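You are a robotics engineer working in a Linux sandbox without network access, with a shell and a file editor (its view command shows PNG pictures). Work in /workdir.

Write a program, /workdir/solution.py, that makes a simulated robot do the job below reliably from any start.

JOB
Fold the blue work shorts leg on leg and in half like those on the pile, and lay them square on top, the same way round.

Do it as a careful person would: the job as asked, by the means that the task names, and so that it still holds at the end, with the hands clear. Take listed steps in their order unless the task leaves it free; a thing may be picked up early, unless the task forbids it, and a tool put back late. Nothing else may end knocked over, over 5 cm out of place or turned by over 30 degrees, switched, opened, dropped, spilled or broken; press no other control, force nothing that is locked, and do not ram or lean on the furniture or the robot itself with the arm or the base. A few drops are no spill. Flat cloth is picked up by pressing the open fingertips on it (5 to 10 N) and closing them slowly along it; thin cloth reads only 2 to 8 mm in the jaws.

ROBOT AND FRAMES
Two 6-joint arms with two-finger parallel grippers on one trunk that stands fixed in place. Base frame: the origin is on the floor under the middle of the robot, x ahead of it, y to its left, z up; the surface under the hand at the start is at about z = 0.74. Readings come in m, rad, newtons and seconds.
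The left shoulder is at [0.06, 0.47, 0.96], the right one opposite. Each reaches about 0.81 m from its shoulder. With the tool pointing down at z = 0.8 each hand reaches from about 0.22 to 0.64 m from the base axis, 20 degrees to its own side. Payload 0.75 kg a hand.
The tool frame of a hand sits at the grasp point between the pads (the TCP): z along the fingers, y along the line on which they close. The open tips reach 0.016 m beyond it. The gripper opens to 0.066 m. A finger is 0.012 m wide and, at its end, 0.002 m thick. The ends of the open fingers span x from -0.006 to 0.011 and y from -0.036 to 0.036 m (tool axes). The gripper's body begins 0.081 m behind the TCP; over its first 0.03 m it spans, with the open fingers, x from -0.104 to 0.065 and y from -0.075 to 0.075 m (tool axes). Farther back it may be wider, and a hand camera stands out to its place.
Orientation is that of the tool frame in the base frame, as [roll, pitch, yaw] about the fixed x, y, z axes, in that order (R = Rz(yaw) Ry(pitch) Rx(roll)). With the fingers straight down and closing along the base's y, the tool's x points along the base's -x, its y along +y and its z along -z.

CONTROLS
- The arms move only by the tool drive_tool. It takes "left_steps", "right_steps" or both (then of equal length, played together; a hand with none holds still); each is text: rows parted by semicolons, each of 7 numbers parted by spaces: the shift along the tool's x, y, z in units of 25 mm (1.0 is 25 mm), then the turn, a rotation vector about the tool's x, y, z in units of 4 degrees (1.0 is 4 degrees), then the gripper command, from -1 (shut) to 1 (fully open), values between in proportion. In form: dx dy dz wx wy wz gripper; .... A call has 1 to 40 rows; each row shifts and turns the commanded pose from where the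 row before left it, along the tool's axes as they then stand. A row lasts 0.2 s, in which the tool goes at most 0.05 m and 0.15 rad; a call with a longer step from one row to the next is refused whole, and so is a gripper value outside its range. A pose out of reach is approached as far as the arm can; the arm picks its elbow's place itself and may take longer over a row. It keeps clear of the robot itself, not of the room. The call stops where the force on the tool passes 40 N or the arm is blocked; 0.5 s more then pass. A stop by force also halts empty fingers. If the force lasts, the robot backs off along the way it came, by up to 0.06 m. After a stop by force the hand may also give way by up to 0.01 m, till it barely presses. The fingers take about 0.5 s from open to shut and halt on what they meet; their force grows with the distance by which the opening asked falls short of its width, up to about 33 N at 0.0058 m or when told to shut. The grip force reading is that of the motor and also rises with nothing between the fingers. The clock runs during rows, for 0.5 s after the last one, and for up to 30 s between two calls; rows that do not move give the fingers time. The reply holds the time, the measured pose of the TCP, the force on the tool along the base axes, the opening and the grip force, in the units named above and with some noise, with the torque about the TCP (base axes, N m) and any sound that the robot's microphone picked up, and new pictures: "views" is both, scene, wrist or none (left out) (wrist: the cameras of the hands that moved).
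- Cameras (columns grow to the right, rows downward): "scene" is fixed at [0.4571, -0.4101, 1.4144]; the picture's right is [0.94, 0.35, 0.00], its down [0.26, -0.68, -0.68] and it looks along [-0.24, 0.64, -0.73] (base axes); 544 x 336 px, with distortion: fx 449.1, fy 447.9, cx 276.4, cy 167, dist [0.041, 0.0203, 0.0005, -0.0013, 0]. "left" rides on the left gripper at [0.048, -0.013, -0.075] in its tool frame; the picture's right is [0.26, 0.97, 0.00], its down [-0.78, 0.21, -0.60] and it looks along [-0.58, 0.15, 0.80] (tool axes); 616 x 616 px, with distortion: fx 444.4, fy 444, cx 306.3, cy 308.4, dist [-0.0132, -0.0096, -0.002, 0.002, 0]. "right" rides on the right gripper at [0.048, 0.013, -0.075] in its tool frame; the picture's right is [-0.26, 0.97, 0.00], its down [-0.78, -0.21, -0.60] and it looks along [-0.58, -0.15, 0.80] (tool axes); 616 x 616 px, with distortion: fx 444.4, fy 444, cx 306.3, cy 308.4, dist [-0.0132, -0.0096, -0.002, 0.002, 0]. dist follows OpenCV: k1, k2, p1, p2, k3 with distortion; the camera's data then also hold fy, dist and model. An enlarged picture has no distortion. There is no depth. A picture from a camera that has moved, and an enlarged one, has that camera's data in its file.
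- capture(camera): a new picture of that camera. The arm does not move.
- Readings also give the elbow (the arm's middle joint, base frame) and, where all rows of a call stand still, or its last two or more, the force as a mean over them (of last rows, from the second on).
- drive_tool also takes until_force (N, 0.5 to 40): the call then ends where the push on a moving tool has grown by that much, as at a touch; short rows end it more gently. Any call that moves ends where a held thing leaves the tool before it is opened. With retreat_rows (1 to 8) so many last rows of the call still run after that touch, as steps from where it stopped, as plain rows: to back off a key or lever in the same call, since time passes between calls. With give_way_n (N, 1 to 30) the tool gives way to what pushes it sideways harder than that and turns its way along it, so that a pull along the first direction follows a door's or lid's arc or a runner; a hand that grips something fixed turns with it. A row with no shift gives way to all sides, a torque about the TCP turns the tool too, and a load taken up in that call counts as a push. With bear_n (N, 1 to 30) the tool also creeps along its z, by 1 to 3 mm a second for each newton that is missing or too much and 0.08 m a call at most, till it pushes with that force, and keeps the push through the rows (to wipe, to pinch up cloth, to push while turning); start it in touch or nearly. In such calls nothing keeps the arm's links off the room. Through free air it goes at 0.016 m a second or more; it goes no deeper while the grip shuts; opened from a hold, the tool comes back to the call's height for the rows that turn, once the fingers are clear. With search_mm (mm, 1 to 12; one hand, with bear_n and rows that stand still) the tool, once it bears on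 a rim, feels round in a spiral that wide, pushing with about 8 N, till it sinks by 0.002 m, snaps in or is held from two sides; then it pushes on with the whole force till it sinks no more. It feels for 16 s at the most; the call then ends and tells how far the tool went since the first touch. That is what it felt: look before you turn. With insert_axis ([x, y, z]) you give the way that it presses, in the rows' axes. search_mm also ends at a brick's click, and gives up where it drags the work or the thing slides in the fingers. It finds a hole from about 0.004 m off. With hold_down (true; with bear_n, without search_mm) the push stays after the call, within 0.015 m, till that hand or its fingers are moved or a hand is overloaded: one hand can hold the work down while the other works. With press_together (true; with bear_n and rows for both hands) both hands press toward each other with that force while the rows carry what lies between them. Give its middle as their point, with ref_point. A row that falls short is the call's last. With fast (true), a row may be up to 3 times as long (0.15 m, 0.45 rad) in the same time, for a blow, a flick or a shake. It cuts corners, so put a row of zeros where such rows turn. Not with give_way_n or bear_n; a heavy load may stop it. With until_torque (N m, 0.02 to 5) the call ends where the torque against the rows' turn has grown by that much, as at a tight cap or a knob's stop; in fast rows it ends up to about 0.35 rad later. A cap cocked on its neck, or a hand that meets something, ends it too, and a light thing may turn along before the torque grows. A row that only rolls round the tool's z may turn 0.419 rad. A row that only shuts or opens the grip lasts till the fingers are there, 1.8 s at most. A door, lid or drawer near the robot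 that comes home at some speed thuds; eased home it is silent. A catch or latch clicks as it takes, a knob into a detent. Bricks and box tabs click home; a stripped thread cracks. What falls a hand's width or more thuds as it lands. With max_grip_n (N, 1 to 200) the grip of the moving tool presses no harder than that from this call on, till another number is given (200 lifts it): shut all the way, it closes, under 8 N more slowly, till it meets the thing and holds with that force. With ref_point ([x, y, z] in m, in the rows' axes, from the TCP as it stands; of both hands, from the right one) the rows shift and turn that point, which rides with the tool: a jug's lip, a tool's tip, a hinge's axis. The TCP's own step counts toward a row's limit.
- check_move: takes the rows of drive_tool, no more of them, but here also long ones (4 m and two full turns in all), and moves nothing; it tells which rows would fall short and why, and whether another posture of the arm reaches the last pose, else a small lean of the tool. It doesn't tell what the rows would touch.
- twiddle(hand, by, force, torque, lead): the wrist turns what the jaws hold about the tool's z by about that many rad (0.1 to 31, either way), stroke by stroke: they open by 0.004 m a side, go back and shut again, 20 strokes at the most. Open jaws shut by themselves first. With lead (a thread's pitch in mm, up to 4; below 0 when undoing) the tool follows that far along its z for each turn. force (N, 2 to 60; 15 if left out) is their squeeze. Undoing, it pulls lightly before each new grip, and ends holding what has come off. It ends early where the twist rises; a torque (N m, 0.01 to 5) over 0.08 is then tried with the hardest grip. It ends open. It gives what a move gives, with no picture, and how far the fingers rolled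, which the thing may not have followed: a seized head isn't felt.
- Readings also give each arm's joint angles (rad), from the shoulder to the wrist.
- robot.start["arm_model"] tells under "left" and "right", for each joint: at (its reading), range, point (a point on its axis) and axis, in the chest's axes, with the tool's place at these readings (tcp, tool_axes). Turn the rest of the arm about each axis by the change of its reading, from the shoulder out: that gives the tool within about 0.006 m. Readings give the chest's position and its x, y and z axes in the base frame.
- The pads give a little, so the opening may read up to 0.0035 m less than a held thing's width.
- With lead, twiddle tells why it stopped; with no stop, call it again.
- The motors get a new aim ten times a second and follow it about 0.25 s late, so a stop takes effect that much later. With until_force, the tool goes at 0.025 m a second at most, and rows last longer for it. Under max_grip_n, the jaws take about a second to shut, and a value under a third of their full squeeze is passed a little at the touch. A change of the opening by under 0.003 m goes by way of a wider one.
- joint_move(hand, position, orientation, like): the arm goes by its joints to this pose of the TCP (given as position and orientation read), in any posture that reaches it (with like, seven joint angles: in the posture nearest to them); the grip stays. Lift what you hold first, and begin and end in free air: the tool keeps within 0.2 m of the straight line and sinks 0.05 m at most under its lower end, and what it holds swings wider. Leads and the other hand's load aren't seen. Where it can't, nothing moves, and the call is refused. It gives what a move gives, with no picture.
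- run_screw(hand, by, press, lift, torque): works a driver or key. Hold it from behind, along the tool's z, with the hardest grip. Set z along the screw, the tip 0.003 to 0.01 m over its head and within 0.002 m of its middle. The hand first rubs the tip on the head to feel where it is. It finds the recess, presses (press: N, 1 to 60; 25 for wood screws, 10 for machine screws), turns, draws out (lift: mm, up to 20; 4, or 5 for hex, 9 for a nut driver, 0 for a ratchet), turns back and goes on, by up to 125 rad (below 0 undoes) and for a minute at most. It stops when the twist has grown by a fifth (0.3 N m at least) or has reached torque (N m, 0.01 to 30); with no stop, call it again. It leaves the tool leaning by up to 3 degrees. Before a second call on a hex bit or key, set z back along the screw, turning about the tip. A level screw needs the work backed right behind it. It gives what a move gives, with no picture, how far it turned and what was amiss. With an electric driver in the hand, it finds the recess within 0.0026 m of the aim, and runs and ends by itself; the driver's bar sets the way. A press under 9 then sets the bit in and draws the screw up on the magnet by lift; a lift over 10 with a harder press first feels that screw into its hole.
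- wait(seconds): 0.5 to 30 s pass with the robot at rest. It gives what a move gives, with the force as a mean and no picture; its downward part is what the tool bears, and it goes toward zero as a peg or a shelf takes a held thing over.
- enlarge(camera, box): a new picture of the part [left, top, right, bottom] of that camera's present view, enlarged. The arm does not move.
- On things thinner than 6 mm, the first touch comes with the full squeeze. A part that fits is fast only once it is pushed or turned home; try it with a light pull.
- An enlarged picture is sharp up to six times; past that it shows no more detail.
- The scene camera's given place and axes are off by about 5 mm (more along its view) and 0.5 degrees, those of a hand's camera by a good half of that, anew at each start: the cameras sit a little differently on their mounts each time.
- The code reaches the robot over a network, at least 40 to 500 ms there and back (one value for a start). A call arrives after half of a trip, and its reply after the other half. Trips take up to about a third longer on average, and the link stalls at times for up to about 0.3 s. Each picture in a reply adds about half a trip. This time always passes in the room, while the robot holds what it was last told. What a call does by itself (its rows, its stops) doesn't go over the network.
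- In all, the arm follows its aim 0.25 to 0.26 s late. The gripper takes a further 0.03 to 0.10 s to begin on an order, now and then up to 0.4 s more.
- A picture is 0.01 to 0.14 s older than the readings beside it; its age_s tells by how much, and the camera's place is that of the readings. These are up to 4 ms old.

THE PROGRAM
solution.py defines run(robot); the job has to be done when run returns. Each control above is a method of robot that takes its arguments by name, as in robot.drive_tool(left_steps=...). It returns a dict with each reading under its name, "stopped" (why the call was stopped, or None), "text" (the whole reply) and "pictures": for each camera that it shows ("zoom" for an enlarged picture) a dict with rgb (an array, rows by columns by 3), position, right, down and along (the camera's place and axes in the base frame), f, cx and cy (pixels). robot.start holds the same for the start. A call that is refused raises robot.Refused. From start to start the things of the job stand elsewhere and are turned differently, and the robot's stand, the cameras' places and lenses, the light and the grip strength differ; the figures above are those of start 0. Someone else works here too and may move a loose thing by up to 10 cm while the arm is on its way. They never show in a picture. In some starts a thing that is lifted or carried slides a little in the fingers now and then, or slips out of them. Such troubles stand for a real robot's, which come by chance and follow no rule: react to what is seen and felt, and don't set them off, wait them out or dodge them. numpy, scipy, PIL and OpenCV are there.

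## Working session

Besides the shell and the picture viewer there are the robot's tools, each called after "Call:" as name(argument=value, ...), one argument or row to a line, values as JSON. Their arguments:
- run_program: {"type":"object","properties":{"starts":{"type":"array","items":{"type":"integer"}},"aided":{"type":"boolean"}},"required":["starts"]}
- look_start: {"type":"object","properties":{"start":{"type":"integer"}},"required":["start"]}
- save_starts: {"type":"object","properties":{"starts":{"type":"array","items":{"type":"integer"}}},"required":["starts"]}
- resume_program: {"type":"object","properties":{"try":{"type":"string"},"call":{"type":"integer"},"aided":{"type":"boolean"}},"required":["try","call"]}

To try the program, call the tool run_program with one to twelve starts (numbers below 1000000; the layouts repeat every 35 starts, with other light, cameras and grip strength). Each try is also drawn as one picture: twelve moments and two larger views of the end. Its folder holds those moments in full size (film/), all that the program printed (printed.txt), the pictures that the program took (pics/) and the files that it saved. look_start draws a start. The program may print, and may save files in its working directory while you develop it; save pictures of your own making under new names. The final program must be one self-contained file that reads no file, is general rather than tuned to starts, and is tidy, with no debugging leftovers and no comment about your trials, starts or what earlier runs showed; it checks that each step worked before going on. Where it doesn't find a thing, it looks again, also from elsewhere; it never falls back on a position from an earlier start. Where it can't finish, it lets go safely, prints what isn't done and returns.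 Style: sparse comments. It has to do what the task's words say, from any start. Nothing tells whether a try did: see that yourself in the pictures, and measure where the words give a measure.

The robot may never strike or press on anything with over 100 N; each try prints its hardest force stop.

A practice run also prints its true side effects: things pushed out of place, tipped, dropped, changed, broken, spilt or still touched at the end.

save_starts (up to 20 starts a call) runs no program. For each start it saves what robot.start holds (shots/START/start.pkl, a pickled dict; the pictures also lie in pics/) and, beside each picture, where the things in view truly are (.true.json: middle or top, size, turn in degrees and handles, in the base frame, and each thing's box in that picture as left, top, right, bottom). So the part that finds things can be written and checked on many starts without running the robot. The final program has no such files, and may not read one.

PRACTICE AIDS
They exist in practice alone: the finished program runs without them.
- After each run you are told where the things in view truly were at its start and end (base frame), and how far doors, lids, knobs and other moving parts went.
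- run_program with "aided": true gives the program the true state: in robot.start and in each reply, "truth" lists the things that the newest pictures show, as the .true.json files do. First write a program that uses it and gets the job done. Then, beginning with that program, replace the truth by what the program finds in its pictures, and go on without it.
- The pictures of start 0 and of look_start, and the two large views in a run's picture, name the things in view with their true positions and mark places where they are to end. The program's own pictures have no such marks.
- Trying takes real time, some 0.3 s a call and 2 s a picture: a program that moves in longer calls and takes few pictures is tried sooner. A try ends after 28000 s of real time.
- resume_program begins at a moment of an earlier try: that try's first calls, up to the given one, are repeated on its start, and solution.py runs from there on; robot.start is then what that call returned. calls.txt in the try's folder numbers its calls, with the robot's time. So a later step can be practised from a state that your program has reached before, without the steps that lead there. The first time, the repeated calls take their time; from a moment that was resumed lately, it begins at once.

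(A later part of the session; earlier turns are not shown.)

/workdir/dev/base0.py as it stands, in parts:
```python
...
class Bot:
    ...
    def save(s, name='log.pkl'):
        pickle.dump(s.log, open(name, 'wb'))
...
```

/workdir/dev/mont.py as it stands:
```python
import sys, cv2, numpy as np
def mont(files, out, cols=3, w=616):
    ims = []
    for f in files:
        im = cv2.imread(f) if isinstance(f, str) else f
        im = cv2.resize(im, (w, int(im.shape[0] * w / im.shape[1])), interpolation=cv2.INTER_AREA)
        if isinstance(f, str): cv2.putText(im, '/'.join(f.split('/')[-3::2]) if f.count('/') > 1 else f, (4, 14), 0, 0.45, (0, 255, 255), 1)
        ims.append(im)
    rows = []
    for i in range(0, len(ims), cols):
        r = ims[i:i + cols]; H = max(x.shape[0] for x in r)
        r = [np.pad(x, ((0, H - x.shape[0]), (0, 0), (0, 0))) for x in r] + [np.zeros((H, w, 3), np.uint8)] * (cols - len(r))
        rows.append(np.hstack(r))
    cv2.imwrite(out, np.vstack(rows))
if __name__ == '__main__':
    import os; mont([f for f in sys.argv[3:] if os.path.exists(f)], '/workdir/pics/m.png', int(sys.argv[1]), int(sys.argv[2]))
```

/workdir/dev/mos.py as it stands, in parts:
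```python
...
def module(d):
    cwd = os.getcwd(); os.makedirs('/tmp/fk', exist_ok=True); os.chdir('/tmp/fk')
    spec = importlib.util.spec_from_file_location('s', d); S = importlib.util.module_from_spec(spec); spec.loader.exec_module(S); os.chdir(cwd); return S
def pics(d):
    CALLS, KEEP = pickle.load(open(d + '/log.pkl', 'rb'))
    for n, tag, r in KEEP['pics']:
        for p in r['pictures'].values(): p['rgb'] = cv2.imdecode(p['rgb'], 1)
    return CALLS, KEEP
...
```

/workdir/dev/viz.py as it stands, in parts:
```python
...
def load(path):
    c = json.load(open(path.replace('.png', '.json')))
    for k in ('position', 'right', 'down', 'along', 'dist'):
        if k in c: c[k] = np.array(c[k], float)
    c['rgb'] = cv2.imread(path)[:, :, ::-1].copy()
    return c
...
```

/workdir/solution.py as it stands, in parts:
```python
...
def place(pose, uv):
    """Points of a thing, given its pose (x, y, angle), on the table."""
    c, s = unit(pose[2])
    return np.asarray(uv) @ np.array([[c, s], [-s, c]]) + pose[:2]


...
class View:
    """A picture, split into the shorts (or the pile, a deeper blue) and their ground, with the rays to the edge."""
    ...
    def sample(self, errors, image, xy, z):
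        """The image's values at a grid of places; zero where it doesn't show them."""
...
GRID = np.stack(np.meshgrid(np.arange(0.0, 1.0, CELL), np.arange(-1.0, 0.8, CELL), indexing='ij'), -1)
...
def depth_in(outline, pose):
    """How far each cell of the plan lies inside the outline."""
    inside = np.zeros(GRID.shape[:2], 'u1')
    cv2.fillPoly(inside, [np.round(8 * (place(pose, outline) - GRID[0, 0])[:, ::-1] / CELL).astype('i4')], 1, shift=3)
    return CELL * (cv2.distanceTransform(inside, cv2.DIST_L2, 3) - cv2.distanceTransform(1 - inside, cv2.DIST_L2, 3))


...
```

```bash
cd /workdir; cp solution.py sol_020.py; COLS=4 RES=0.0009 python3 dev/zoom.py 020 target; cp pics/m.png pics/a.png; COLS=6 RES=0.0012 python3 dev/zoom.py 020 strip; cp pics/m.png pics/b.png; for d in runs/020_*; do echo "== $d"; grep -E '^(LOCATE|LAY|SEEN|CHECK|TOWED|FINAL|NOT)' $d/log.txt | cut -c1-130; grep -E 'GRIP r.*force 1[5-9]' $d/log.txt | cut -c1-100; grep lifted $d/log.txt | tr '\n' ' ' | cut -c1-250; echo; done
```

```text
== runs/020_start700
LOCATE 13 [0.404 0.167 0.444] 1.58 [1079.5     3.25    0.  ]
LAY AT [ 0.4  -0.08  0.5 ] pile [ 0.463 -0.532 -0.274]
SEEN [-0.026 -0.008  0.076] 0.4 [616.   0.   0.] 0.007
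CHECK [ 0.001  0.002 -0.007] 0.52
TOWED [0.001 0.002]
FINAL [-0.007  0.002] 3.7 0.6 [654.75   0.5    2.25]
GRIP right [ 0.512 -0.053  0.74 ] 0.062 skew -0.15 tilt 22 force 15
   lifted {'right': 0.0035, 'left': 0.0024}    lifted {'right': 0.0015}    lifted {'left': 0.0079, 'right': 0.0068} 

== runs/020_start701
LOCATE 13 [0.411 0.156 0.448] 1.9000000000000001 [1099.      0.25    0.  ]
LAY AT [ 0.4  -0.08  0.5 ] pile [ 0.428 -0.535 -0.171]
SEEN [-0.018  0.003  0.022] 0.42 [640.5   0.    0. ] 0.0067
CHECK [0.006 0.005 0.003] 0.68
TOWED [0.001 0.008]
FINAL [-0.011  0.005] 1.0 0.6 [665.75   0.     0.  ]
GRIP right [ 0.521 -0.063  0.74 ] 0.063 skew -0.15 tilt 24 force 15
   lifted {'right': 0.0038, 'left': 0.0027}    lifted {'right': 0.0021}    lifted {'left': 0.007, 'right': 0.0077} 

== runs/020_start702
LOCATE 13 [0.405 0.167 0.451] 1.74 [1100.75    0.75    0.  ]
LAY AT [ 0.4  -0.08  0.5 ] pile [ 0.442 -0.578 -0.272]
SEEN [-0.017 -0.001  0.063] 0.44 [631.75   0.     0.  ] 0.0066
CHECK [0.004 0.009 0.007] 0.8
TOWED [-0.003  0.006]
FINAL [-0.004  0.003] 1.5 0.6 [639.75   1.75   1.5 ]
GRIP right [ 0.515 -0.052  0.74 ] 0.061 skew -0.15 tilt 26 force 15
   lifted {'right': 0.0026, 'left': 0.0023}    lifted {'right': 0.0021}    lifted {'left': 0.0072, 'right': 0.0077} 

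== runs/020_start703
LOCATE 13 [0.409 0.167 0.411] 1.44 [1067.5    10.75    0.  ]
LAY AT [ 0.4  -0.08  0.5 ] pile [ 0.451 -0.53  -0.225]
SEEN [-0.016 -0.009  0.105] 0.48 [626.25   2.25   0.  ] 0.0044
CHECK [-0.006  0.021 -0.016] 0.5
TOWED [-0.001  0.003]
FINAL [0.003 0.002] 3.4 0.6 [645.     9.25  10.25]
GRIP right [ 0.51  -0.056  0.74 ] 0.063 skew -0.15 tilt 19 force 15
   lifted {'right': 0.0051, 'left': 0.0023}    lifted {'right': 0.0021}    lifted {'left': 0.0079, 'right': 0.005} 

== runs/020_start705
LOCATE 13 [0.407 0.154 0.465] 1.6 [1087.      0.75    1.  ]
LAY AT [ 0.4 -0.   0.3] pile [ 0.387 -0.462 -0.022]
SEEN [-0.024 -0.017  0.108] 0.58 [614.   0.   0.] 0.0065
CHECK [-0.     0.007 -0.004] 0.76
TOWED [0.002 0.004]
FINAL [-0.014  0.003] 6.6 0.56 [645.     1.5    0.25]
GRIP right [ 0.52  -0.063  0.74 ] 0.062 skew -0.15 tilt 24 force 15
   lifted {'right': 0.0024, 'left': 0.0048}    lifted {'right': 0.0024}    lifted {'left': 0.0078, 'right': 0.0067} 

== runs/020_start708
LOCATE 13 [0.415 0.153 0.416] 1.6400000000000001 [1082.      2.75    0.  ]
LAY AT [ 0.37 -0.1   0.5 ] pile [ 0.396 -0.566  0.091]
SEEN [-0.018 -0.005  0.075] 0.54 [629.25   0.     0.  ] 0.0066
CHECK [-0.     0.014 -0.001] 0.76
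TOWED [-0.001  0.007]
FINAL [-0.024  0.004] 4.8 0.52 [639.25   2.     0.5 ]
GRIP right [ 0.518 -0.07   0.74 ] 0.061 skew -0.15 tilt 17 force 15
   lifted {'right': 0.0022, 'left': 0.0018}    lifted {'right': 0.0017}    lifted {'left': 0.0068, 'right': 0.008} 

== runs/020_start712
LOCATE 13 [0.408 0.161 0.422] 1.54 [1079.75    0.5     0.  ]
LAY AT [ 0.4  -0.06  0.5 ] pile [ 0.443 -0.525  0.02 ]
SEEN [-0.009  0.016 -0.036] 0.32 [614.5   0.    0. ] 0.0061
CHECK [0.004 0.008 0.016] 0.72
TOWED [0.005 0.003]
FINAL [-0.001  0.003] 4.5 0.52 [638.     1.75   0.  ]
GRIP right [ 0.512 -0.061  0.74 ] 0.067 skew -0.15 tilt 19 force 15
   lifted {'right': 0.0036, 'left': 0.0021}    lifted {'right': 0.0021}    lifted {'left': 0.0084, 'right': 0.0061} 

== runs/020_start713
LOCATE 13 [0.398 0.153 0.486] 1.4000000000000001 [1104.      0.5     0.25]
LAY AT [ 0.4  -0.08  0.5 ] pile [ 0.4   -0.576 -0.151]
SEEN [-0.024 -0.011  0.087] 0.62 [642.75   0.     0.  ] 0.0062
CHECK [0.002 0.012 0.022] 0.84
TOWED [0.003 0.004]
FINAL [-0.013  0.   ] 3.3 0.6 [651.25   0.     0.  ]
GRIP right [ 0.516 -0.062  0.74 ] 0.066 skew -0.15 tilt 24 force 15
   lifted {'right': 0.0028, 'left': 0.0022}    lifted {'right': 0.0022}    lifted {'left': 0.009, 'right': 0.0071} 

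== runs/020_start714
LOCATE 13 [0.403 0.167 0.441] 1.76 [1091.5    0.5    0. ]
LAY AT [ 0.37 -0.12  0.7 ] pile [ 0.456 -0.625 -0.194]
SEEN [-0.016 -0.016  0.139] 0.54 [650.25   2.     0.  ] 0.007
CHECK [0.003 0.004 0.003] 0.72
TOWED [0.004 0.006]
FINAL [-0.01   0.006] 3.4 0.7000000000000001 [667.   0.   0.]
GRIP right [ 0.511 -0.053  0.74 ] 0.068 skew -0.15 tilt 24 force 15
   lifted {'right': 0.0048, 'left': 0.0021}    lifted {'right': 0.0021}    lifted {'left': 0.0069, 'right': 0.0085} 

== runs/020_start715
LOCATE 13 [0.41  0.157 0.43 ] 1.36 [1082.5    0.     0. ]
LAY AT [ 0.4  -0.08  0.5 ] pile [ 0.424 -0.581  0.104]
SEEN [-0.022 -0.008  0.059] 0.4 [612.   0.   0.] 0.0062
CHECK [-0.004  0.019  0.   ] 0.72
TOWED [0.004 0.006]
FINAL [-0.012 -0.   ] 1.8 0.8 [662.25   0.     0.  ]
GRIP right [ 0.516 -0.064  0.74 ] 0.068 skew -0.15 tilt 21 force 15
   lifted {'right': 0.0028, 'left': 0.0021}    lifted {'right': 0.0017}    lifted {'left': 0.0066, 'right': 0.006} 

== runs/020_start716
LOCATE 13 [0.399 0.159 0.407] 1.6400000000000001 [1068.      1.75    0.  ]
LAY AT [ 0.4  -0.08  0.5 ] pile [ 0.453 -0.558 -0.246]
SEEN [-0.023 -0.023  0.148] 0.54 [611.75   0.     0.  ] 0.0058
CHECK [0.007 0.015 0.017] 0.72
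TOWED [-0.     0.003]
FINAL [-0.018  0.003] 7.8 0.48 [641.     1.25   0.  ]
GRIP right [ 0.5   -0.065  0.74 ] 0.079 skew 0 tilt 17 force 15
   lifted {'right': 0.0022, 'left': 0.0022}    lifted {'right': 0.003}    lifted {'left': 0.0081, 'right': 0.0063} 

== runs/020_start717
LOCATE 13 [0.409 0.164 0.398] 1.6600000000000001 [1069.25    2.75    0.  ]
LAY AT [ 0.4  -0.08  0.5 ] pile [ 0.419 -0.547 -0.128]
SEEN [-0.008  0.001  0.05 ] 0.48 [626.   0.   0.] 0.0044
CHECK [0.002 0.019 0.002] 0.7000000000000001
TOWED [0.004 0.005]
FINAL [0.001 0.008] 5.1 0.6 [629.5    1.     5.75]
GRIP right [ 0.507 -0.061  0.74 ] 0.064 skew 0 tilt 22 force 15
   lifted {'right': 0.0023, 'left': 0.0025}    lifted {'right': 0.0015}    lifted {'left': 0.0113, 'right': 0.0046} 
```

View /workdir/pics/a.png

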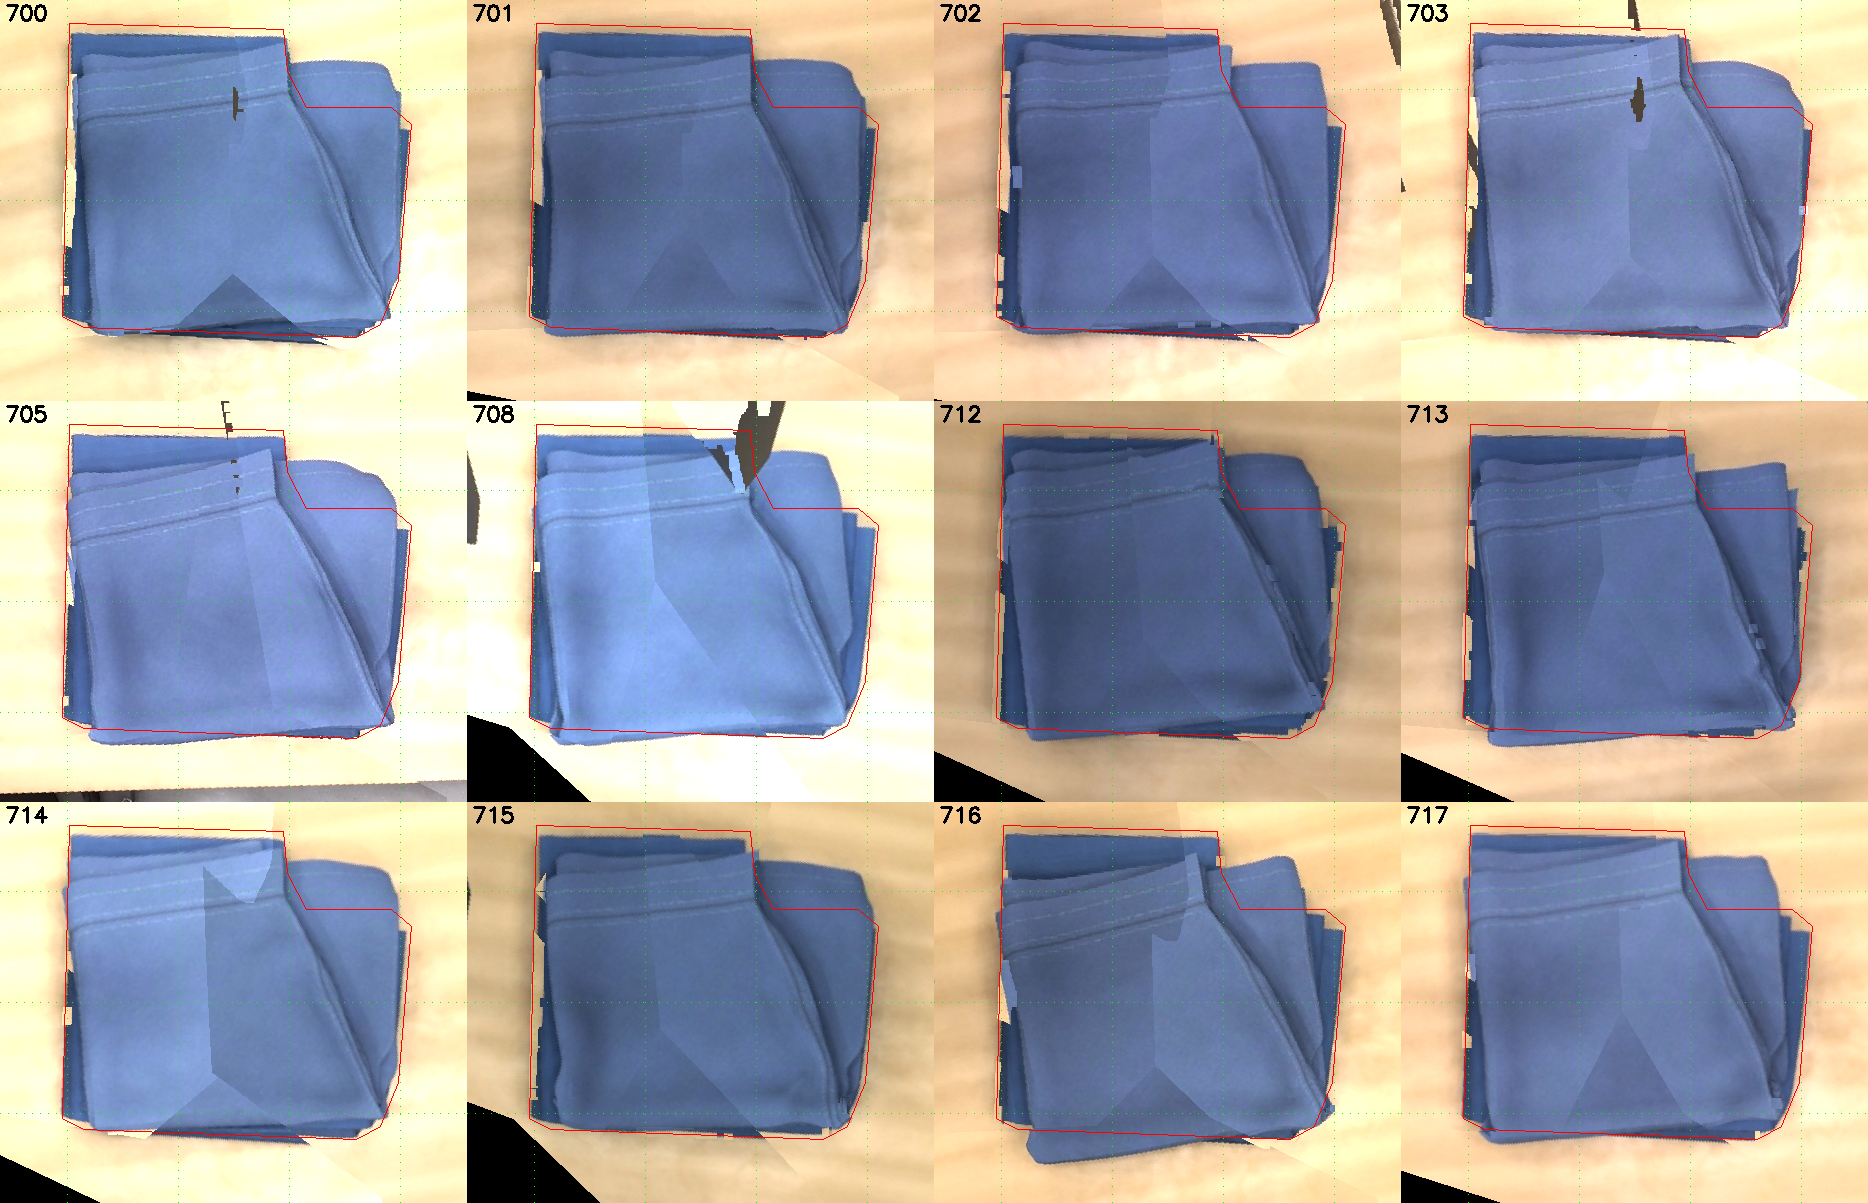

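View /workdir/pics/b.png

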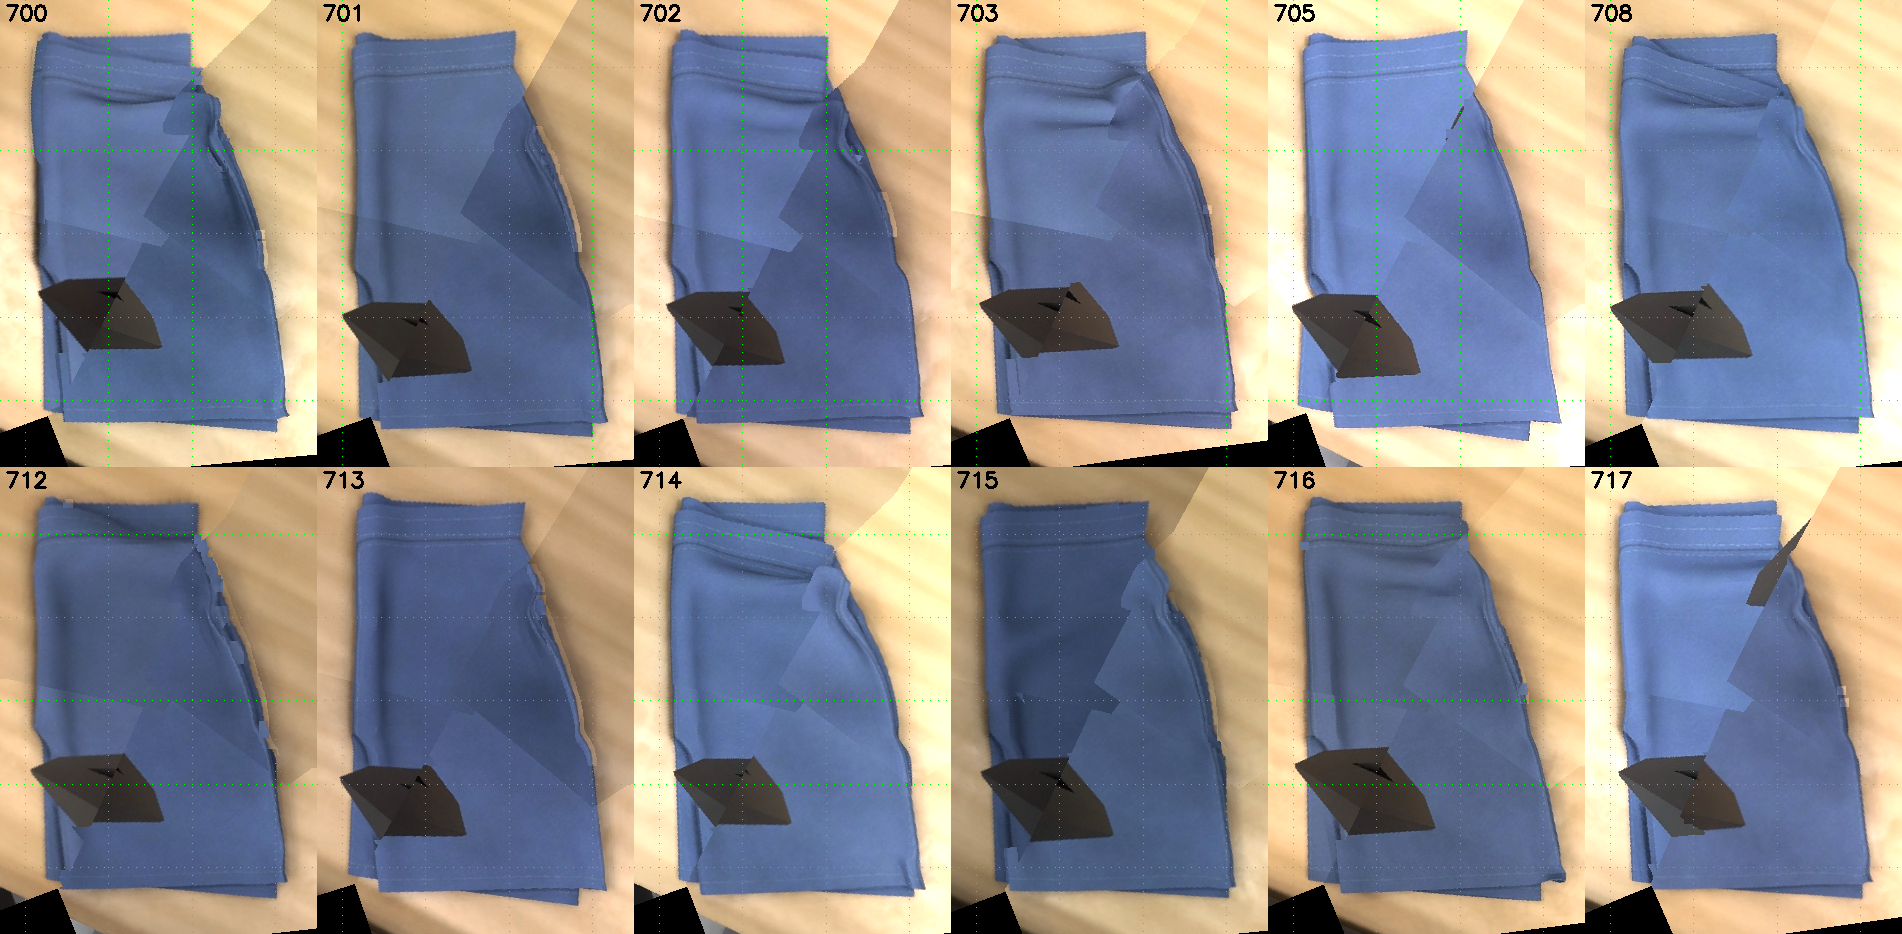

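View /workdir/runs/020_start716/film.png

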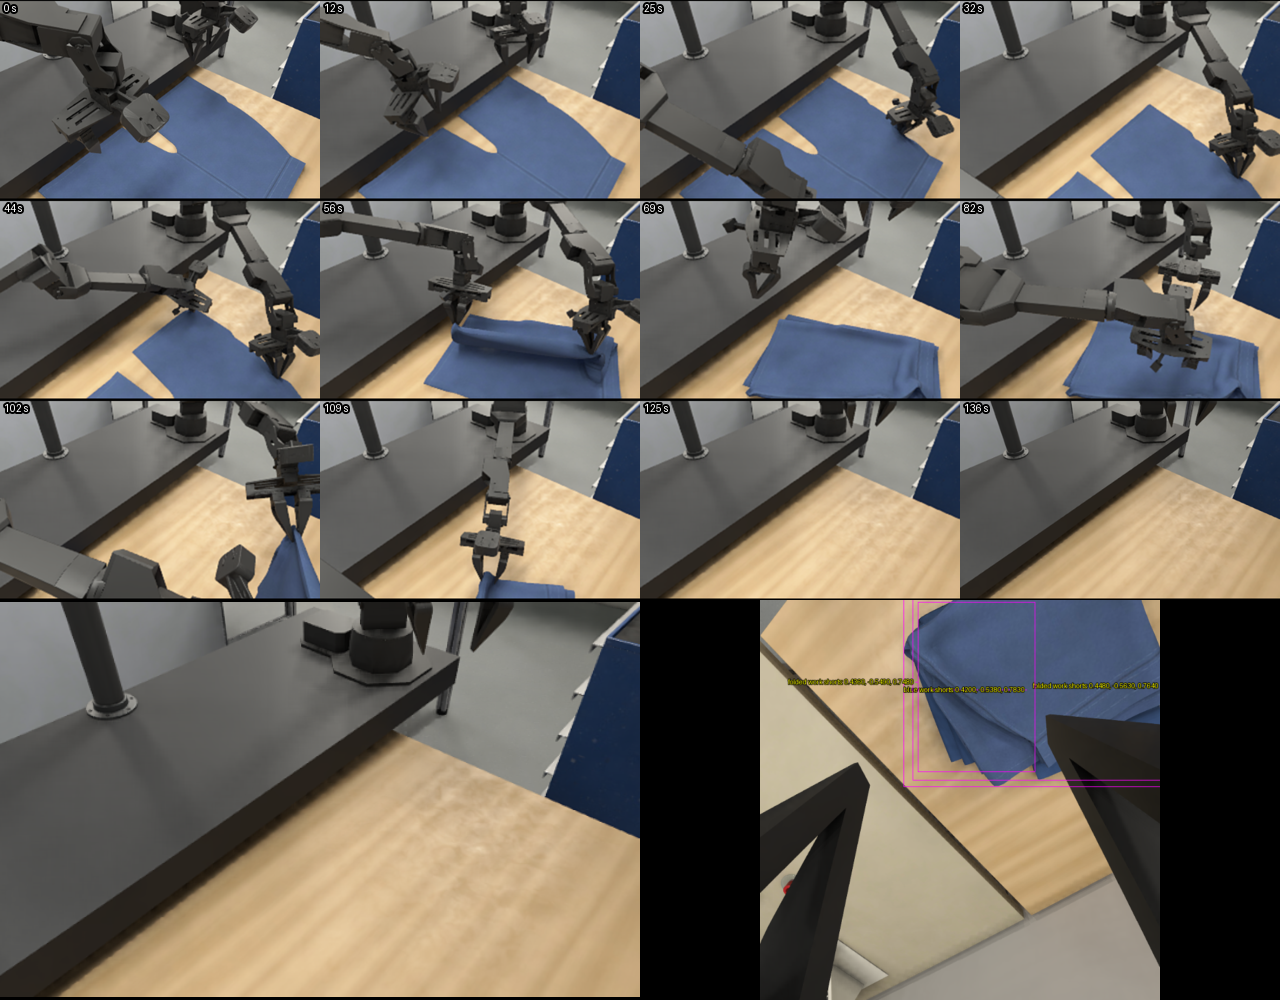

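```bash
cd /workdir; ls runs/020_start716 runs/020_start716/film; cat > dev/tr.py <<'E'
"""paste of run text on stdin -> cloth centre in the top pile item's frame"""
import sys,re,numpy as np
out=[]
for m in re.finditer(r'at the end \(base frame, m\): blue work shorts middle \[(.*?)\]; folded work shorts middle \[(.*?)\], turned (\S+)',sys.stdin.read()):
    c,p=[np.array(eval(g))[:2] for g in m.groups()[:2]]; a=np.radians(float(m[3])+90); d=c-p
    out.append((d@[np.cos(a),np.sin(a)],d@[-np.sin(a),np.cos(a)]))
out=np.array(out); print((out*1000).round().T, (out.mean(0)*1000).round(1), (out.std(0)*1000).round(1))
E
python3 dev/tr.py <<'E'
at the end (base frame, m): blue work shorts middle [0.44, -0.52, 0.783]; folded work shorts middle [0.453, -0.537, 0.764], turned -107.0 
at the end (base frame, m): blue work shorts middle [0.41, -0.515, 0.782]; folded work shorts middle [0.427, -0.535, 0.764], turned -100.0 
at the end (base frame, m): blue work shorts middle [0.426, -0.562, 0.783]; folded work shorts middle [0.44, -0.582, 0.764], turned -106.0 
at the end (base frame, m): blue work shorts middle [0.433, -0.51, 0.783]; folded work shorts middle [0.447, -0.527, 0.764], turned -103.0 
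at the end (base frame, m): blue work shorts middle [0.363, -0.448, 0.783]; folded work shorts middle [0.388, -0.465, 0.764], turned -92.0 
at the end (base frame, m): blue work shorts middle [0.374, -0.542, 0.783]; folded work shorts middle [0.398, -0.564, 0.764], turned -84.0 
at the end (base frame, m): blue work shorts middle [0.429, -0.509, 0.783]; folded work shorts middle [0.447, -0.525, 0.764], turned -88.0 
at the end (base frame, m): blue work shorts middle [0.374, -0.56, 0.783]; folded work shorts middle [0.397, -0.579, 0.764], turned -99.0 
at the end (base frame, m): blue work shorts middle [0.453, -0.6, 0.783]; folded work shorts middle [0.465, -0.62, 0.764], turned -101.0 
at the end (base frame, m): blue work shorts middle [0.405, -0.566, 0.783]; folded work shorts middle [0.425, -0.578, 0.764], turned -84.0 
at the end (base frame, m): blue work shorts middle [0.42, -0.538, 0.783]; folded work shorts middle [0.448, -0.563, 0.764], turned -105.0 
at the end (base frame, m): blue work shorts middle [0.413, -0.518, 0.783]; folded work shorts middle [0.427, -0.542, 0.764], turned -97.0 
E
```

```text
runs/020_start716:
calls.txt
film
film.png
log.pkl
log.txt
pics
printed.txt
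solution.py

runs/020_start716/film:
00_0s.png
01_12s.png
02_25s.png
03_32s.png
04_44s.png
05_56s.png
06_69s.png
07_82s.png
08_102s.png
09_109s.png
10_125s.png
11_136s.png
[[-17. -20. -19. -17. -26. -22. -17. -26. -16. -19. -34. -17.]
 [ 12.  17.  15.  13.  16.  24.  17.  15.  17.  14.  17.  22.]] [-20.7  16.7] [5.  3.3]
```

```bash
cd /workdir; ls shots | sort -n | tr '\n' ' '; ls dev; python3 - <<'E'
import json
print(json.dumps(json.load(open('/workdir/shots/8/pics/000_right.true.json')))[:1500])
E
```

```text
0 1 2 3 4 5 6 7 8 9 10 11 12 13 14 15 16 17 18 19 20 21 22 23 24 25 26 27 28 29 30 31 32 33 34 base0.py
base1.py
base2.py
dbg.py
e1.py
e10.py
e11.py
e12.py
e13.py
e14.py
e2.py
e3.py
e4.py
e5.py
e6.py
e7.py
e8.py
e9.py
fake.py
fake2.py
fakehooks.py
fit.py
fit2.py
hue.py
ids.py
late.py
mk.sh
mont.py
mos.py
p1_geo.py
p2_see.py
p3_rig.py
p3_rig_old.py
p4_survey.py
piles.pkl
piles.py
plan.py
raw.py
see0.py
st.py
tow.py
tr.py
viz.py
vs.py
zoom.py
{"time_s": 0.0, "things": [{"name": "blue work shorts", "centre": [0.418, -0.06, 0.743], "corners": [[0.18, -0.377, 0.746], [0.659, -0.255, 0.75], [0.66, 0.138, 0.746], [0.18, 0.257, 0.746]], "top_z": 0.757, "box": [115, -9, 625, 361]}, {"name": "folded work shorts", "centre": [0.398, -0.564, 0.764], "size": [0.317, 0.278, 0.016], "yaw": -84.0, "tilt": 0, "foot_top_z": [0.756, 0.772], "box": [-10, 4, 205, 317]}]}
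```

Call:
save_starts(
  starts=[5001,5102,5203,5304,5405,5506,5607,5708,5809,5910,6011,6112,6213,6314,6415,6516,6617,6718,6819,6920],
)

```text
shots/5001: start.pkl, pics/000_scene.true.json, pics/000_right.true.json, pics/000_left.true.json
shots/5102: start.pkl, pics/000_scene.true.json, pics/000_right.true.json, pics/000_left.true.json
shots/5203: start.pkl, pics/000_scene.true.json, pics/000_right.true.json, pics/000_left.true.json
shots/5304: start.pkl, pics/000_scene.true.json, pics/000_right.true.json, pics/000_left.true.json
shots/5405: start.pkl, pics/000_scene.true.json, pics/000_right.true.json, pics/000_left.true.json
shots/5506: start.pkl, pics/000_scene.true.json, pics/000_right.true.json, pics/000_left.true.json
shots/5607: start.pkl, pics/000_scene.true.json, pics/000_right.true.json, pics/000_left.true.json
shots/5708: start.pkl, pics/000_scene.true.json, pics/000_right.true.json, pics/000_left.true.json
shots/5809: start.pkl, pics/000_scene.true.json, pics/000_right.true.json, pics/000_left.true.json
shots/5910: start.pkl, pics/000_scene.true.json, pics/000_right.true.json, pics/000_left.true.json
shots/6011: start.pkl, pics/000_scene.true.json, pics/000_right.true.json, pics/000_left.true.json
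shots/6112: start.pkl, pics/000_scene.true.json, pics/000_right.true.json, pics/000_left.true.json
shots/6213: start.pkl, pics/000_scene.true.json, pics/000_right.true.json, pics/000_left.true.json
shots/6314: start.pkl, pics/000_scene.true.json, pics/000_right.true.json, pics/000_left.true.json
shots/6415: start.pkl, pics/000_scene.true.json, pics/000_right.true.json, pics/000_left.true.json
shots/6516: start.pkl, pics/000_scene.true.json, pics/000_right.true.json, pics/000_left.true.json
shots/6617: start.pkl, pics/000_scene.true.json, pics/000_right.true.json, pics/000_left.true.json
shots/6718: start.pkl, pics/000_scene.true.json, pics/000_right.true.json, pics/000_left.true.json
shots/6819: start.pkl, pics/000_scene.true.json, pics/000_right.true.json, pics/000_left.true.json
shots/6920: start.pkl, pics/000_scene.true.json, pics/000_right.true.json, pics/000_left.true.json
```

Call:
save_starts(
  starts=[17021,17122,17223,17324,17425,17526,17627,17728,17829,17930,18031,18132,18233,18334,18435,18536,18637,18738,18839,18940],
)

```text
shots/17021: start.pkl, pics/000_scene.true.json, pics/000_right.true.json, pics/000_left.true.json
shots/17122: start.pkl, pics/000_scene.true.json, pics/000_right.true.json, pics/000_left.true.json
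shots/17223: start.pkl, pics/000_scene.true.json, pics/000_right.true.json, pics/000_left.true.json
shots/17324: start.pkl, pics/000_scene.true.json, pics/000_right.true.json, pics/000_left.true.json
shots/17425: start.pkl, pics/000_scene.true.json, pics/000_right.true.json, pics/000_left.true.json
shots/17526: start.pkl, pics/000_scene.true.json, pics/000_right.true.json, pics/000_left.true.json
shots/17627: start.pkl, pics/000_scene.true.json, pics/000_right.true.json, pics/000_left.true.json
shots/17728: start.pkl, pics/000_scene.true.json, pics/000_right.true.json, pics/000_left.true.json
shots/17829: start.pkl, pics/000_scene.true.json, pics/000_right.true.json, pics/000_left.true.json
shots/17930: start.pkl, pics/000_scene.true.json, pics/000_right.true.json, pics/000_left.true.json
shots/18031: start.pkl, pics/000_scene.true.json, pics/000_right.true.json, pics/000_left.true.json
shots/18132: start.pkl, pics/000_scene.true.json, pics/000_right.true.json, pics/000_left.true.json
shots/18233: start.pkl, pics/000_scene.true.json, pics/000_right.true.json, pics/000_left.true.json
shots/18334: start.pkl, pics/000_scene.true.json, pics/000_right.true.json, pics/000_left.true.json
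shots/18435: start.pkl, pics/000_scene.true.json, pics/000_right.true.json, pics/000_left.true.json
shots/18536: start.pkl, pics/000_scene.true.json, pics/000_right.true.json, pics/000_left.true.json
shots/18637: start.pkl, pics/000_scene.true.json, pics/000_right.true.json, pics/000_left.true.json
shots/18738: start.pkl, pics/000_scene.true.json, pics/000_right.true.json, pics/000_left.true.json
shots/18839: start.pkl, pics/000_scene.true.json, pics/000_right.true.json, pics/000_left.true.json
shots/18940: start.pkl, pics/000_scene.true.json, pics/000_right.true.json, pics/000_left.true.json
```

Call:
save_starts(
  starts=[329041,329142,329243,329344,329445,329546,329647,329748,329849,329950,330051,330152,330253,330354,330455,330556,330657,330758,330859,330960],
)

```text
shots/329041: start.pkl, pics/000_scene.true.json, pics/000_right.true.json, pics/000_left.true.json
shots/329142: start.pkl, pics/000_scene.true.json, pics/000_right.true.json, pics/000_left.true.json
shots/329243: start.pkl, pics/000_scene.true.json, pics/000_right.true.json, pics/000_left.true.json
shots/329344: start.pkl, pics/000_scene.true.json, pics/000_right.true.json, pics/000_left.true.json
shots/329445: start.pkl, pics/000_scene.true.json, pics/000_right.true.json, pics/000_left.true.json
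shots/329546: start.pkl, pics/000_scene.true.json, pics/000_right.true.json, pics/000_left.true.json
shots/329647: start.pkl, pics/000_scene.true.json, pics/000_right.true.json, pics/000_left.true.json
shots/329748: start.pkl, pics/000_scene.true.json, pics/000_right.true.json, pics/000_left.true.json
shots/329849: start.pkl, pics/000_scene.true.json, pics/000_right.true.json, pics/000_left.true.json
shots/329950: start.pkl, pics/000_scene.true.json, pics/000_right.true.json, pics/000_left.true.json
shots/330051: start.pkl, pics/000_scene.true.json, pics/000_right.true.json, pics/000_left.true.json
shots/330152: start.pkl, pics/000_scene.true.json, pics/000_right.true.json, pics/000_left.true.json
shots/330253: start.pkl, pics/000_scene.true.json, pics/000_right.true.json, pics/000_left.true.json
shots/330354: start.pkl, pics/000_scene.true.json, pics/000_right.true.json, pics/000_left.true.json
shots/330455: start.pkl, pics/000_scene.true.json, pics/000_right.true.json, pics/000_left.true.json
shots/330556: start.pkl, pics/000_scene.true.json, pics/000_right.true.json, pics/000_left.true.json
shots/330657: start.pkl, pics/000_scene.true.json, pics/000_right.true.json, pics/000_left.true.json
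shots/330758: start.pkl, pics/000_scene.true.json, pics/000_right.true.json, pics/000_left.true.json
shots/330859: start.pkl, pics/000_scene.true.json, pics/000_right.true.json, pics/000_left.true.json
shots/330960: start.pkl, pics/000_scene.true.json, pics/000_right.true.json, pics/000_left.true.json
```

```bash
cd /workdir; cat > dev/hue2.py <<'E'
import sys; sys.path.insert(0,'/workdir/dev')
from mos import *
import json
S=module('/workdir/solution.py'); np.set_printoptions(precision=2,suppress=True,linewidth=200)
E={'scene':np.zeros(6),'left':np.zeros(12),'right':np.zeros(12)}
rows=[]
for d in sorted(glob.glob('/workdir/shots/*'),key=lambda d:int(d.split('/')[-1])):
    st=pickle.load(open(d+'/start.pkl','rb')); n=int(d.split('/')[-1])
    T=[t for f in ('right','left','scene') for t in json.load(open(f'{d}/pics/000_{f}.true.json'))['things']]
    c=[t for t in T if 'corners' in t][0]['centre']; pose=np.array([c[0],c[1],0.0]); dep=S.depth_in(S.FLAT,pose)
    for h in S.HANDS:
        v=S.View(h,st); rgb=cv2.GaussianBlur(st['pictures'][h]['rgb'].astype('f4'),(0,0),1.0)+4
        hue=v.sample(E,v.hue,S.GRID,0.74); R=v.sample(E,rgb[...,0].copy(),S.GRID,0.74); B=v.sample(E,rgb[...,2].copy(),S.GRID,0.74)
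        ok=cv2.erode((np.maximum(R,B)>70).astype('u1'),np.ones((5,5),'u1'))>0
        cl=ok&(dep>0.035); wd=ok&(dep<-0.04)&(dep>-0.1)&(S.GRID[...,0]>0.26)&(S.GRID[...,1]>c[1]-0.3)&(S.GRID[...,1]<0.4)
        if cl.sum()<50 or wd.sum()<50: continue
        rows.append((n,h=='right',*np.percentile(hue[cl],[2,50,98]),*np.percentile(B[cl],[2,98]),*np.percentile(hue[wd],[50,98]),*np.percentile(R[wd],[5,50]),(v.sample(E,v.label,S.GRID,0.74)[wd]<0).mean(),(v.sample(E,v.label,S.GRID,0.74)[cl]>0).mean()))
A=np.array(rows); names='n right ch2 ch50 ch98 cB2 cB98 wh50 wh98 wR5 wR50 wok cok'.split(); print(len(A))
for i in range(2,A.shape[1]): o=A[:,i].argsort(); print(names[i],A[o[:4],i],np.median(A[:,i]).round(2),A[o[-4:],i],A[o[[0,1,-2,-1]],0].astype(int))
x=A[:,4]-A[:,3]; print('ch98-ch50',np.percentile(x,[50,90,99,100]))
np.save('/tmp/hue2.npy',A)
E
python3 dev/hue2.py
```

```text
190
ch2 [-0.48 -0.46 -0.45 -0.13] 0.47 [0.63 0.64 0.66 0.72] [   11 17021  6112    10]
ch50 [0.34 0.34 0.35 0.36] 0.5 [0.65 0.67 0.69 0.75] [   16 18233  6112    10]
ch98 [0.36 0.36 0.36 0.37] 0.52 [0.67 0.68 0.71 0.77] [   16 18233  6112    10]
cB2 [70.93 77.95 81.61 84.21] 111.38 [150.31 152.48 157.72 158.43] [ 18839     13 330152     22]
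cB98 [104.01 110.74 113.98 115.42] 146.18 [188.38 188.56 193.18 200.47] [    13  17526 330152     19]
wh50 [-0.64 -0.62 -0.62 -0.62] -0.48 [-0.33 -0.33 -0.31 -0.22] [    16 329243   6112     10]
wh98 [-0.6  -0.58 -0.57 -0.57] -0.42 [0.51 0.54 0.54 0.56] [   16 18738 17829     9]
wR5 [76.4  76.57 78.3  83.11] 185.69 [243.87 248.01 250.62 258.01] [329445 329849  18233  18839]
wR50 [157.38 159.12 160.43 160.47] 200.67 [254.88 256.57 258.59 258.7 ] [ 6112 17526 18233 18839]
wok [0.81 0.82 0.84 0.87] 1.0 [1. 1. 1. 1.] [     9  18839 330859 330960]
cok [0.91 0.92 0.93 0.97] 1.0 [1. 1. 1. 1.] [ 18839     11 330960 330960]
ch98-ch50 [0.02 0.02 0.02 0.03]
```

```bash
cd /workdir; python3 - <<'E'
import numpy as np
A=np.load('/tmp/hue2.npy'); d=A[:,3]-A[:,7]
print(np.percentile(d,[0,1,5,50,95,100]).round(2), d.std(), A[:,3].std(), np.sort(A[:,3])[:15].round(2))
E
cat > /tmp/t3.py <<'E'
import sys; sys.path.insert(0,'/workdir/dev')
from mos import *
S=module('/workdir/solution.py'); np.set_printoptions(precision=3,suppress=True,linewidth=200)
for d in sorted(glob.glob('/workdir/runs/020_start*')+glob.glob('/workdir/runs/019_start*')):
    C,K=pics(d)
    if 'target' not in K: continue
    E=K['errors']; t=K['target']; pile=np.r_[t[:2]-S.place([0,0,t[2]],K['on']),t[2]]; dep=S.depth_in(S.PILE,pile)
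    r=[r for _,tag,r in K['pics'] if tag=='look_down' and 'right' in r['pictures']][0]; v=S.View('right',r); sh=K['shades']['right']
    B=v.sample(E,r['pictures']['right']['rgb'][...,2].copy(),S.GRID,0.772); h=v.sample(E,v.hue,S.GRID,0.772)[(dep>0.02)&(cv2.erode(B,np.ones((5,5),'u1'))>60)]-sh
    pose,idx=K['looks']['target']; r=K['pics'][idx[0]][2]; v=S.View('right',r); dep=S.depth_in(S.BUNDLE,K['final'])
    B=v.sample(E,r['pictures']['right']['rgb'][...,2].copy(),S.GRID,0.78); g=v.sample(E,v.hue,S.GRID,0.78)[(dep>0.03)&(cv2.erode(B,np.ones((5,5),'u1'))>60)]-sh
    print(d[-8:],round(sh,2),'pile',np.percentile(h,[2,50,98]),'cloth',np.percentile(g,[2,50,98]))
E
python3 /tmp/t3.py; grep -h SURVEY runs/020_*/log.txt runs/019_*/log.txt | cut -c1-170
```

```text
[0.88 0.93 0.94 0.99 1.01 1.02] 0.01911677845943248 0.0716719773748634 [0.34 0.34 0.35 0.36 0.36 0.36 0.37 0.37 0.37 0.38 0.38 0.38 0.38 0.39
 0.39]
_start10 0.56 pile [0.152 0.179 0.201] cloth [-0.044 -0.001  0.022]
_start11 0.5 pile [0.129 0.158 0.18 ] cloth [-0.053 -0.015  0.014]
_start20 0.5 pile [0.174 0.194 0.223] cloth [-0.031  0.011  0.037]
_start21 0.49 pile [0.147 0.172 0.191] cloth [-0.039 -0.004  0.02 ]
_start24 0.52 pile [0.156 0.184 0.205] cloth [-0.028  0.012  0.034]
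_start26 0.51 pile [0.15  0.174 0.197] cloth [-0.041 -0.003  0.017]
_start27 0.47 pile [0.153 0.179 0.203] cloth [-0.038  0.003  0.029]
_start31 0.44 pile [0.155 0.176 0.202] cloth [-0.043 -0.001  0.024]
9_start4 0.6 pile [0.144 0.173 0.2  ] cloth [-0.051 -0.006  0.029]
9_start6 0.48 pile [0.147 0.17  0.194] cloth [-0.057 -0.015  0.01 ]
9_start9 0.56 pile [0.15  0.176 0.202] cloth [-0.038  0.002  0.027]
start700 0.54 pile [0.144 0.169 0.191] cloth [-0.055 -0.011  0.016]
start701 0.52 pile [0.153 0.178 0.203] cloth [-0.037  0.     0.022]
start702 0.51 pile [0.147 0.172 0.195] cloth [-0.049 -0.005  0.018]
start703 0.45 pile [0.13  0.155 0.185] cloth [-0.065 -0.024  0.009]
start705 0.51 pile [0.139 0.162 0.184] cloth [-0.052 -0.013  0.02 ]
start708 0.57 pile [0.143 0.166 0.187] cloth [-0.517 -0.012  0.016]
start712 0.53 pile [0.161 0.183 0.21 ] cloth [-0.039  0.006  0.036]
start713 0.53 pile [0.158 0.183 0.21 ] cloth [-0.038  0.007  0.029]
start714 0.5 pile [0.136 0.162 0.181] cloth [-0.058 -0.021  0.005]
start715 0.52 pile [0.156 0.18  0.204] cloth [-0.033  0.007  0.031]
start716 0.45 pile [0.156 0.181 0.203] cloth [-0.03   0.01   0.032]
start717 0.46 pile [0.141 0.167 0.19 ] cloth [-0.049 -0.008  0.018]
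SURVEY [ 0.423 -0.004  0.021] 0.2519 0.0 [ 0.7  0.2  0.1  1.5  2.2 -2.8] [ 0.3  0.4 -0.7  1.6 -1.8 -3.6]
SURVEY [ 0.425 -0.01   0.004] 0.253125 0.0 [ 1.3 -0.1  0.2 -2.9 -1.1  0. ] [-0.7  0.1 -0.3  2.  -0.7 -0.1]
SURVEY [ 0.422 -0.006  0.005] 0.251475 0.0 [0.  0.3 0.2 1.7 0.2 2.7] [ 0.2  0.4 -0.5  0.2  0.4 -4.4]
SURVEY [ 0.428 -0.013  0.005] 0.252275 0.0 [-0.1  0.3 -0.5 -0.1 -1.5 -4.8] [-0.1  0.2 -0.4 -0.4 -1.9 -0.9]
SURVEY [0.47  0.093 0.006] 0.251875 0.0 [ 1.4 -0.1  0.4 -3.1  0.2  0.6] [-0.7  0.2 -0.6  2.8 -0.3 -3. ]
SURVEY [ 0.421 -0.059 -0.003] 0.24977500000000002 0.0 [ 0.4  0.4 -0.4 -1.   0.3 -1.4] [-0.5  0.2  0.   1.   0.1 -1.9]
SURVEY [ 0.469  0.043 -0.009] 0.25155 0.0 [ 0.3 -0.4  0.5 -0.6 -1.1 -0.4] [-1.   0.4 -0.5  3.   2.3 -1.3]
SURVEY [ 0.422 -0.005  0.01 ] 0.2534 0.0 [ 0.2  0.4 -0.3  1.8  2.4  3.7] [ 0.4  0.4 -0.3  0.2 -0.8  1.6]
SURVEY [ 0.469 -0.063  0.001] 0.252775 0.0 [ 1.   0.1  0.  -3.5  0.5 -0. ] [ 0.  -0.   0.4 -0.9  0.  -0.8]
SURVEY [ 0.427 -0.062 -0.004] 0.2508 0.0 [ 0.5  0.1 -0.2 -2.4 -2.1  1.9] [ 0.3  0.2 -0.  -2.5 -0.4  0.9]
SURVEY [ 0.426 -0.003  0.014] 0.253475 0.0 [ 1.2  0.1 -0.  -0.6  0.5  1.1] [-1.2 -0.1 -0.6  5.2 -1.8  0. ]
SURVEY [ 0.42  -0.011 -0.004] 0.24895 0.0 [ 1.1  0.1 -0.4 -3.4  0.3  0.4] [-1.4  0.2  0.1  3.6  1.1 -2.1]
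SURVEY [ 0.423 -0.007  0.002] 0.2528 0.0 [ 0.2  0.3  0.   0.1 -0.7 -4.1] [-0.1  0.5  0.1  0.9 -1.8  0.6]
SURVEY [ 0.423 -0.055 -0.002] 0.252275 0.0 [-1.8  0.4 -0.2  5.8 -1.2 -0.7] [-0.6  0.1  0.   2.2 -1.  -2. ]
SURVEY [0.422 0.094 0.005] 0.250975 0.0 [-0.1  0.4  0.   2.  -0.6 -0.4] [-0.5  0.4 -0.4  2.1 -0.9  2.2]
SURVEY [ 0.423 -0.016 -0.002] 0.24852500000000002 0.0 [ 0.6  0.3 -0.3 -2.8 -0.2  0.2] [ 0.5  0.4 -0.1 -2.9 -0.4 -1.1]
SURVEY [0.426 0.092 0.004] 0.24582500000000002 0.0 [ 0.1  0.   0.1  0.8 -1.1  2.5] [ 0.5  0.4 -0.3 -1.3 -0.9  5.3]
SURVEY [ 0.424 -0.11  -0.005] 0.247425 0.0 [ 0.2  0.3 -0.4 -0.6 -0.9 -1.4] [-1.5 -0.2  0.2  3.6 -0.8  1.8]
SURVEY [ 0.469 -0.112 -0.006] 0.252625 0.0 [-0.5  0.1 -0.5  1.1  0.5 -0.1] [-0.6  0.1  0.3  0.7  0.8  0.2]
SURVEY [0.471 0.044 0.001] 0.250575 0.0 [-0.9  0.3 -0.1  4.1  0.8  1. ] [ 0.1  0.1 -0.1  0.2  0.  -0.7]
SURVEY [ 0.419 -0.011  0.002] 0.251825 0.0 [-0.5  0.6 -0.4  1.6  1.4 -3.7] [ 0.7  0.3  0.2 -2.4  0.1 -1.4]
SURVEY [0.428 0.09  0.007] 0.25225000000000003 0.0 [ 1.1  0.1 -0.  -2.3 -1.8  1.7] [ 0.1  0.5 -0.6 -0.3 -2.2  1.6]
SURVEY [0.476 0.042 0.001] 0.2521 0.0 [-0.6  0.5 -0.4  2.5 -0.6  1. ] [ 0.4  0.4 -0.2 -1.4 -1.2  0.3]
SURVEY [ 0.422  0.091 -0.003] 0.2511 0.0 [ 0.5 -0.1 -0.  -1.1 -0.2  1.3] [-1.7  0.3 -0.7  4.3  2.7  2.8]
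```

```bash
cd /workdir; cat > /tmp/t4.py <<'E'
import sys; sys.path.insert(0,'/workdir/dev')
from mos import *
A=np.load('/tmp/hue2.npy'); out=[];sc=[]
for n,r,_,c,*_ in A:
    st=pickle.load(open(f'/workdir/shots/{int(n)}/start.pkl','rb'))
    def g(p):
        red,_,blue=cv2.split(cv2.GaussianBlur(p['rgb'].astype('f4'),(0,0),1.0)+4); hue=np.log(blue/red)
        w=np.percentile(hue[red>120],15); m=(hue>w+0.75)&(blue>70)
        return w+1.0, np.percentile(hue[m],30) if m.any() else -9, m.mean()
    out.append((*g(st['pictures']['right' if r else 'left']),c,n))
    if r: sc.append((*g(st['pictures']['scene']),n))
O=np.array(out); np.set_printoptions(precision=3,suppress=True)
for k in (0,1): d=O[:,k]-O[:,3]; print(np.percentile(d,[0,1,10,50,90,99,100]), O[d.argsort()[[0,1,-2,-1]],4])
print(np.percentile(O[:,2],[0,10,50]))
sc=np.array(sc); print(np.percentile(sc[:,1]-sc[:,0],[0,1,10,50,90,99,100]),np.percentile(sc[:,2],[0,10,50]),np.percentile(sc[:,1],[0,10,50,90,100]))
E
python3 /tmp/t4.py
```

```text
[-0.024 -0.023 -0.007  0.008  0.036  0.058  0.09 ] [  6112.     27. 330152.  18839.]
[-0.01  -0.008 -0.007 -0.005 -0.004 -0.001  0.003] [329445. 330556.  18233.   5405.]
[0.183 0.312 0.383]
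[-0.247 -0.243 -0.17  -0.061 -0.016  0.003  0.01 ] [0.01  0.204 0.283] [0.269 0.404 0.49  0.581 0.806]
```

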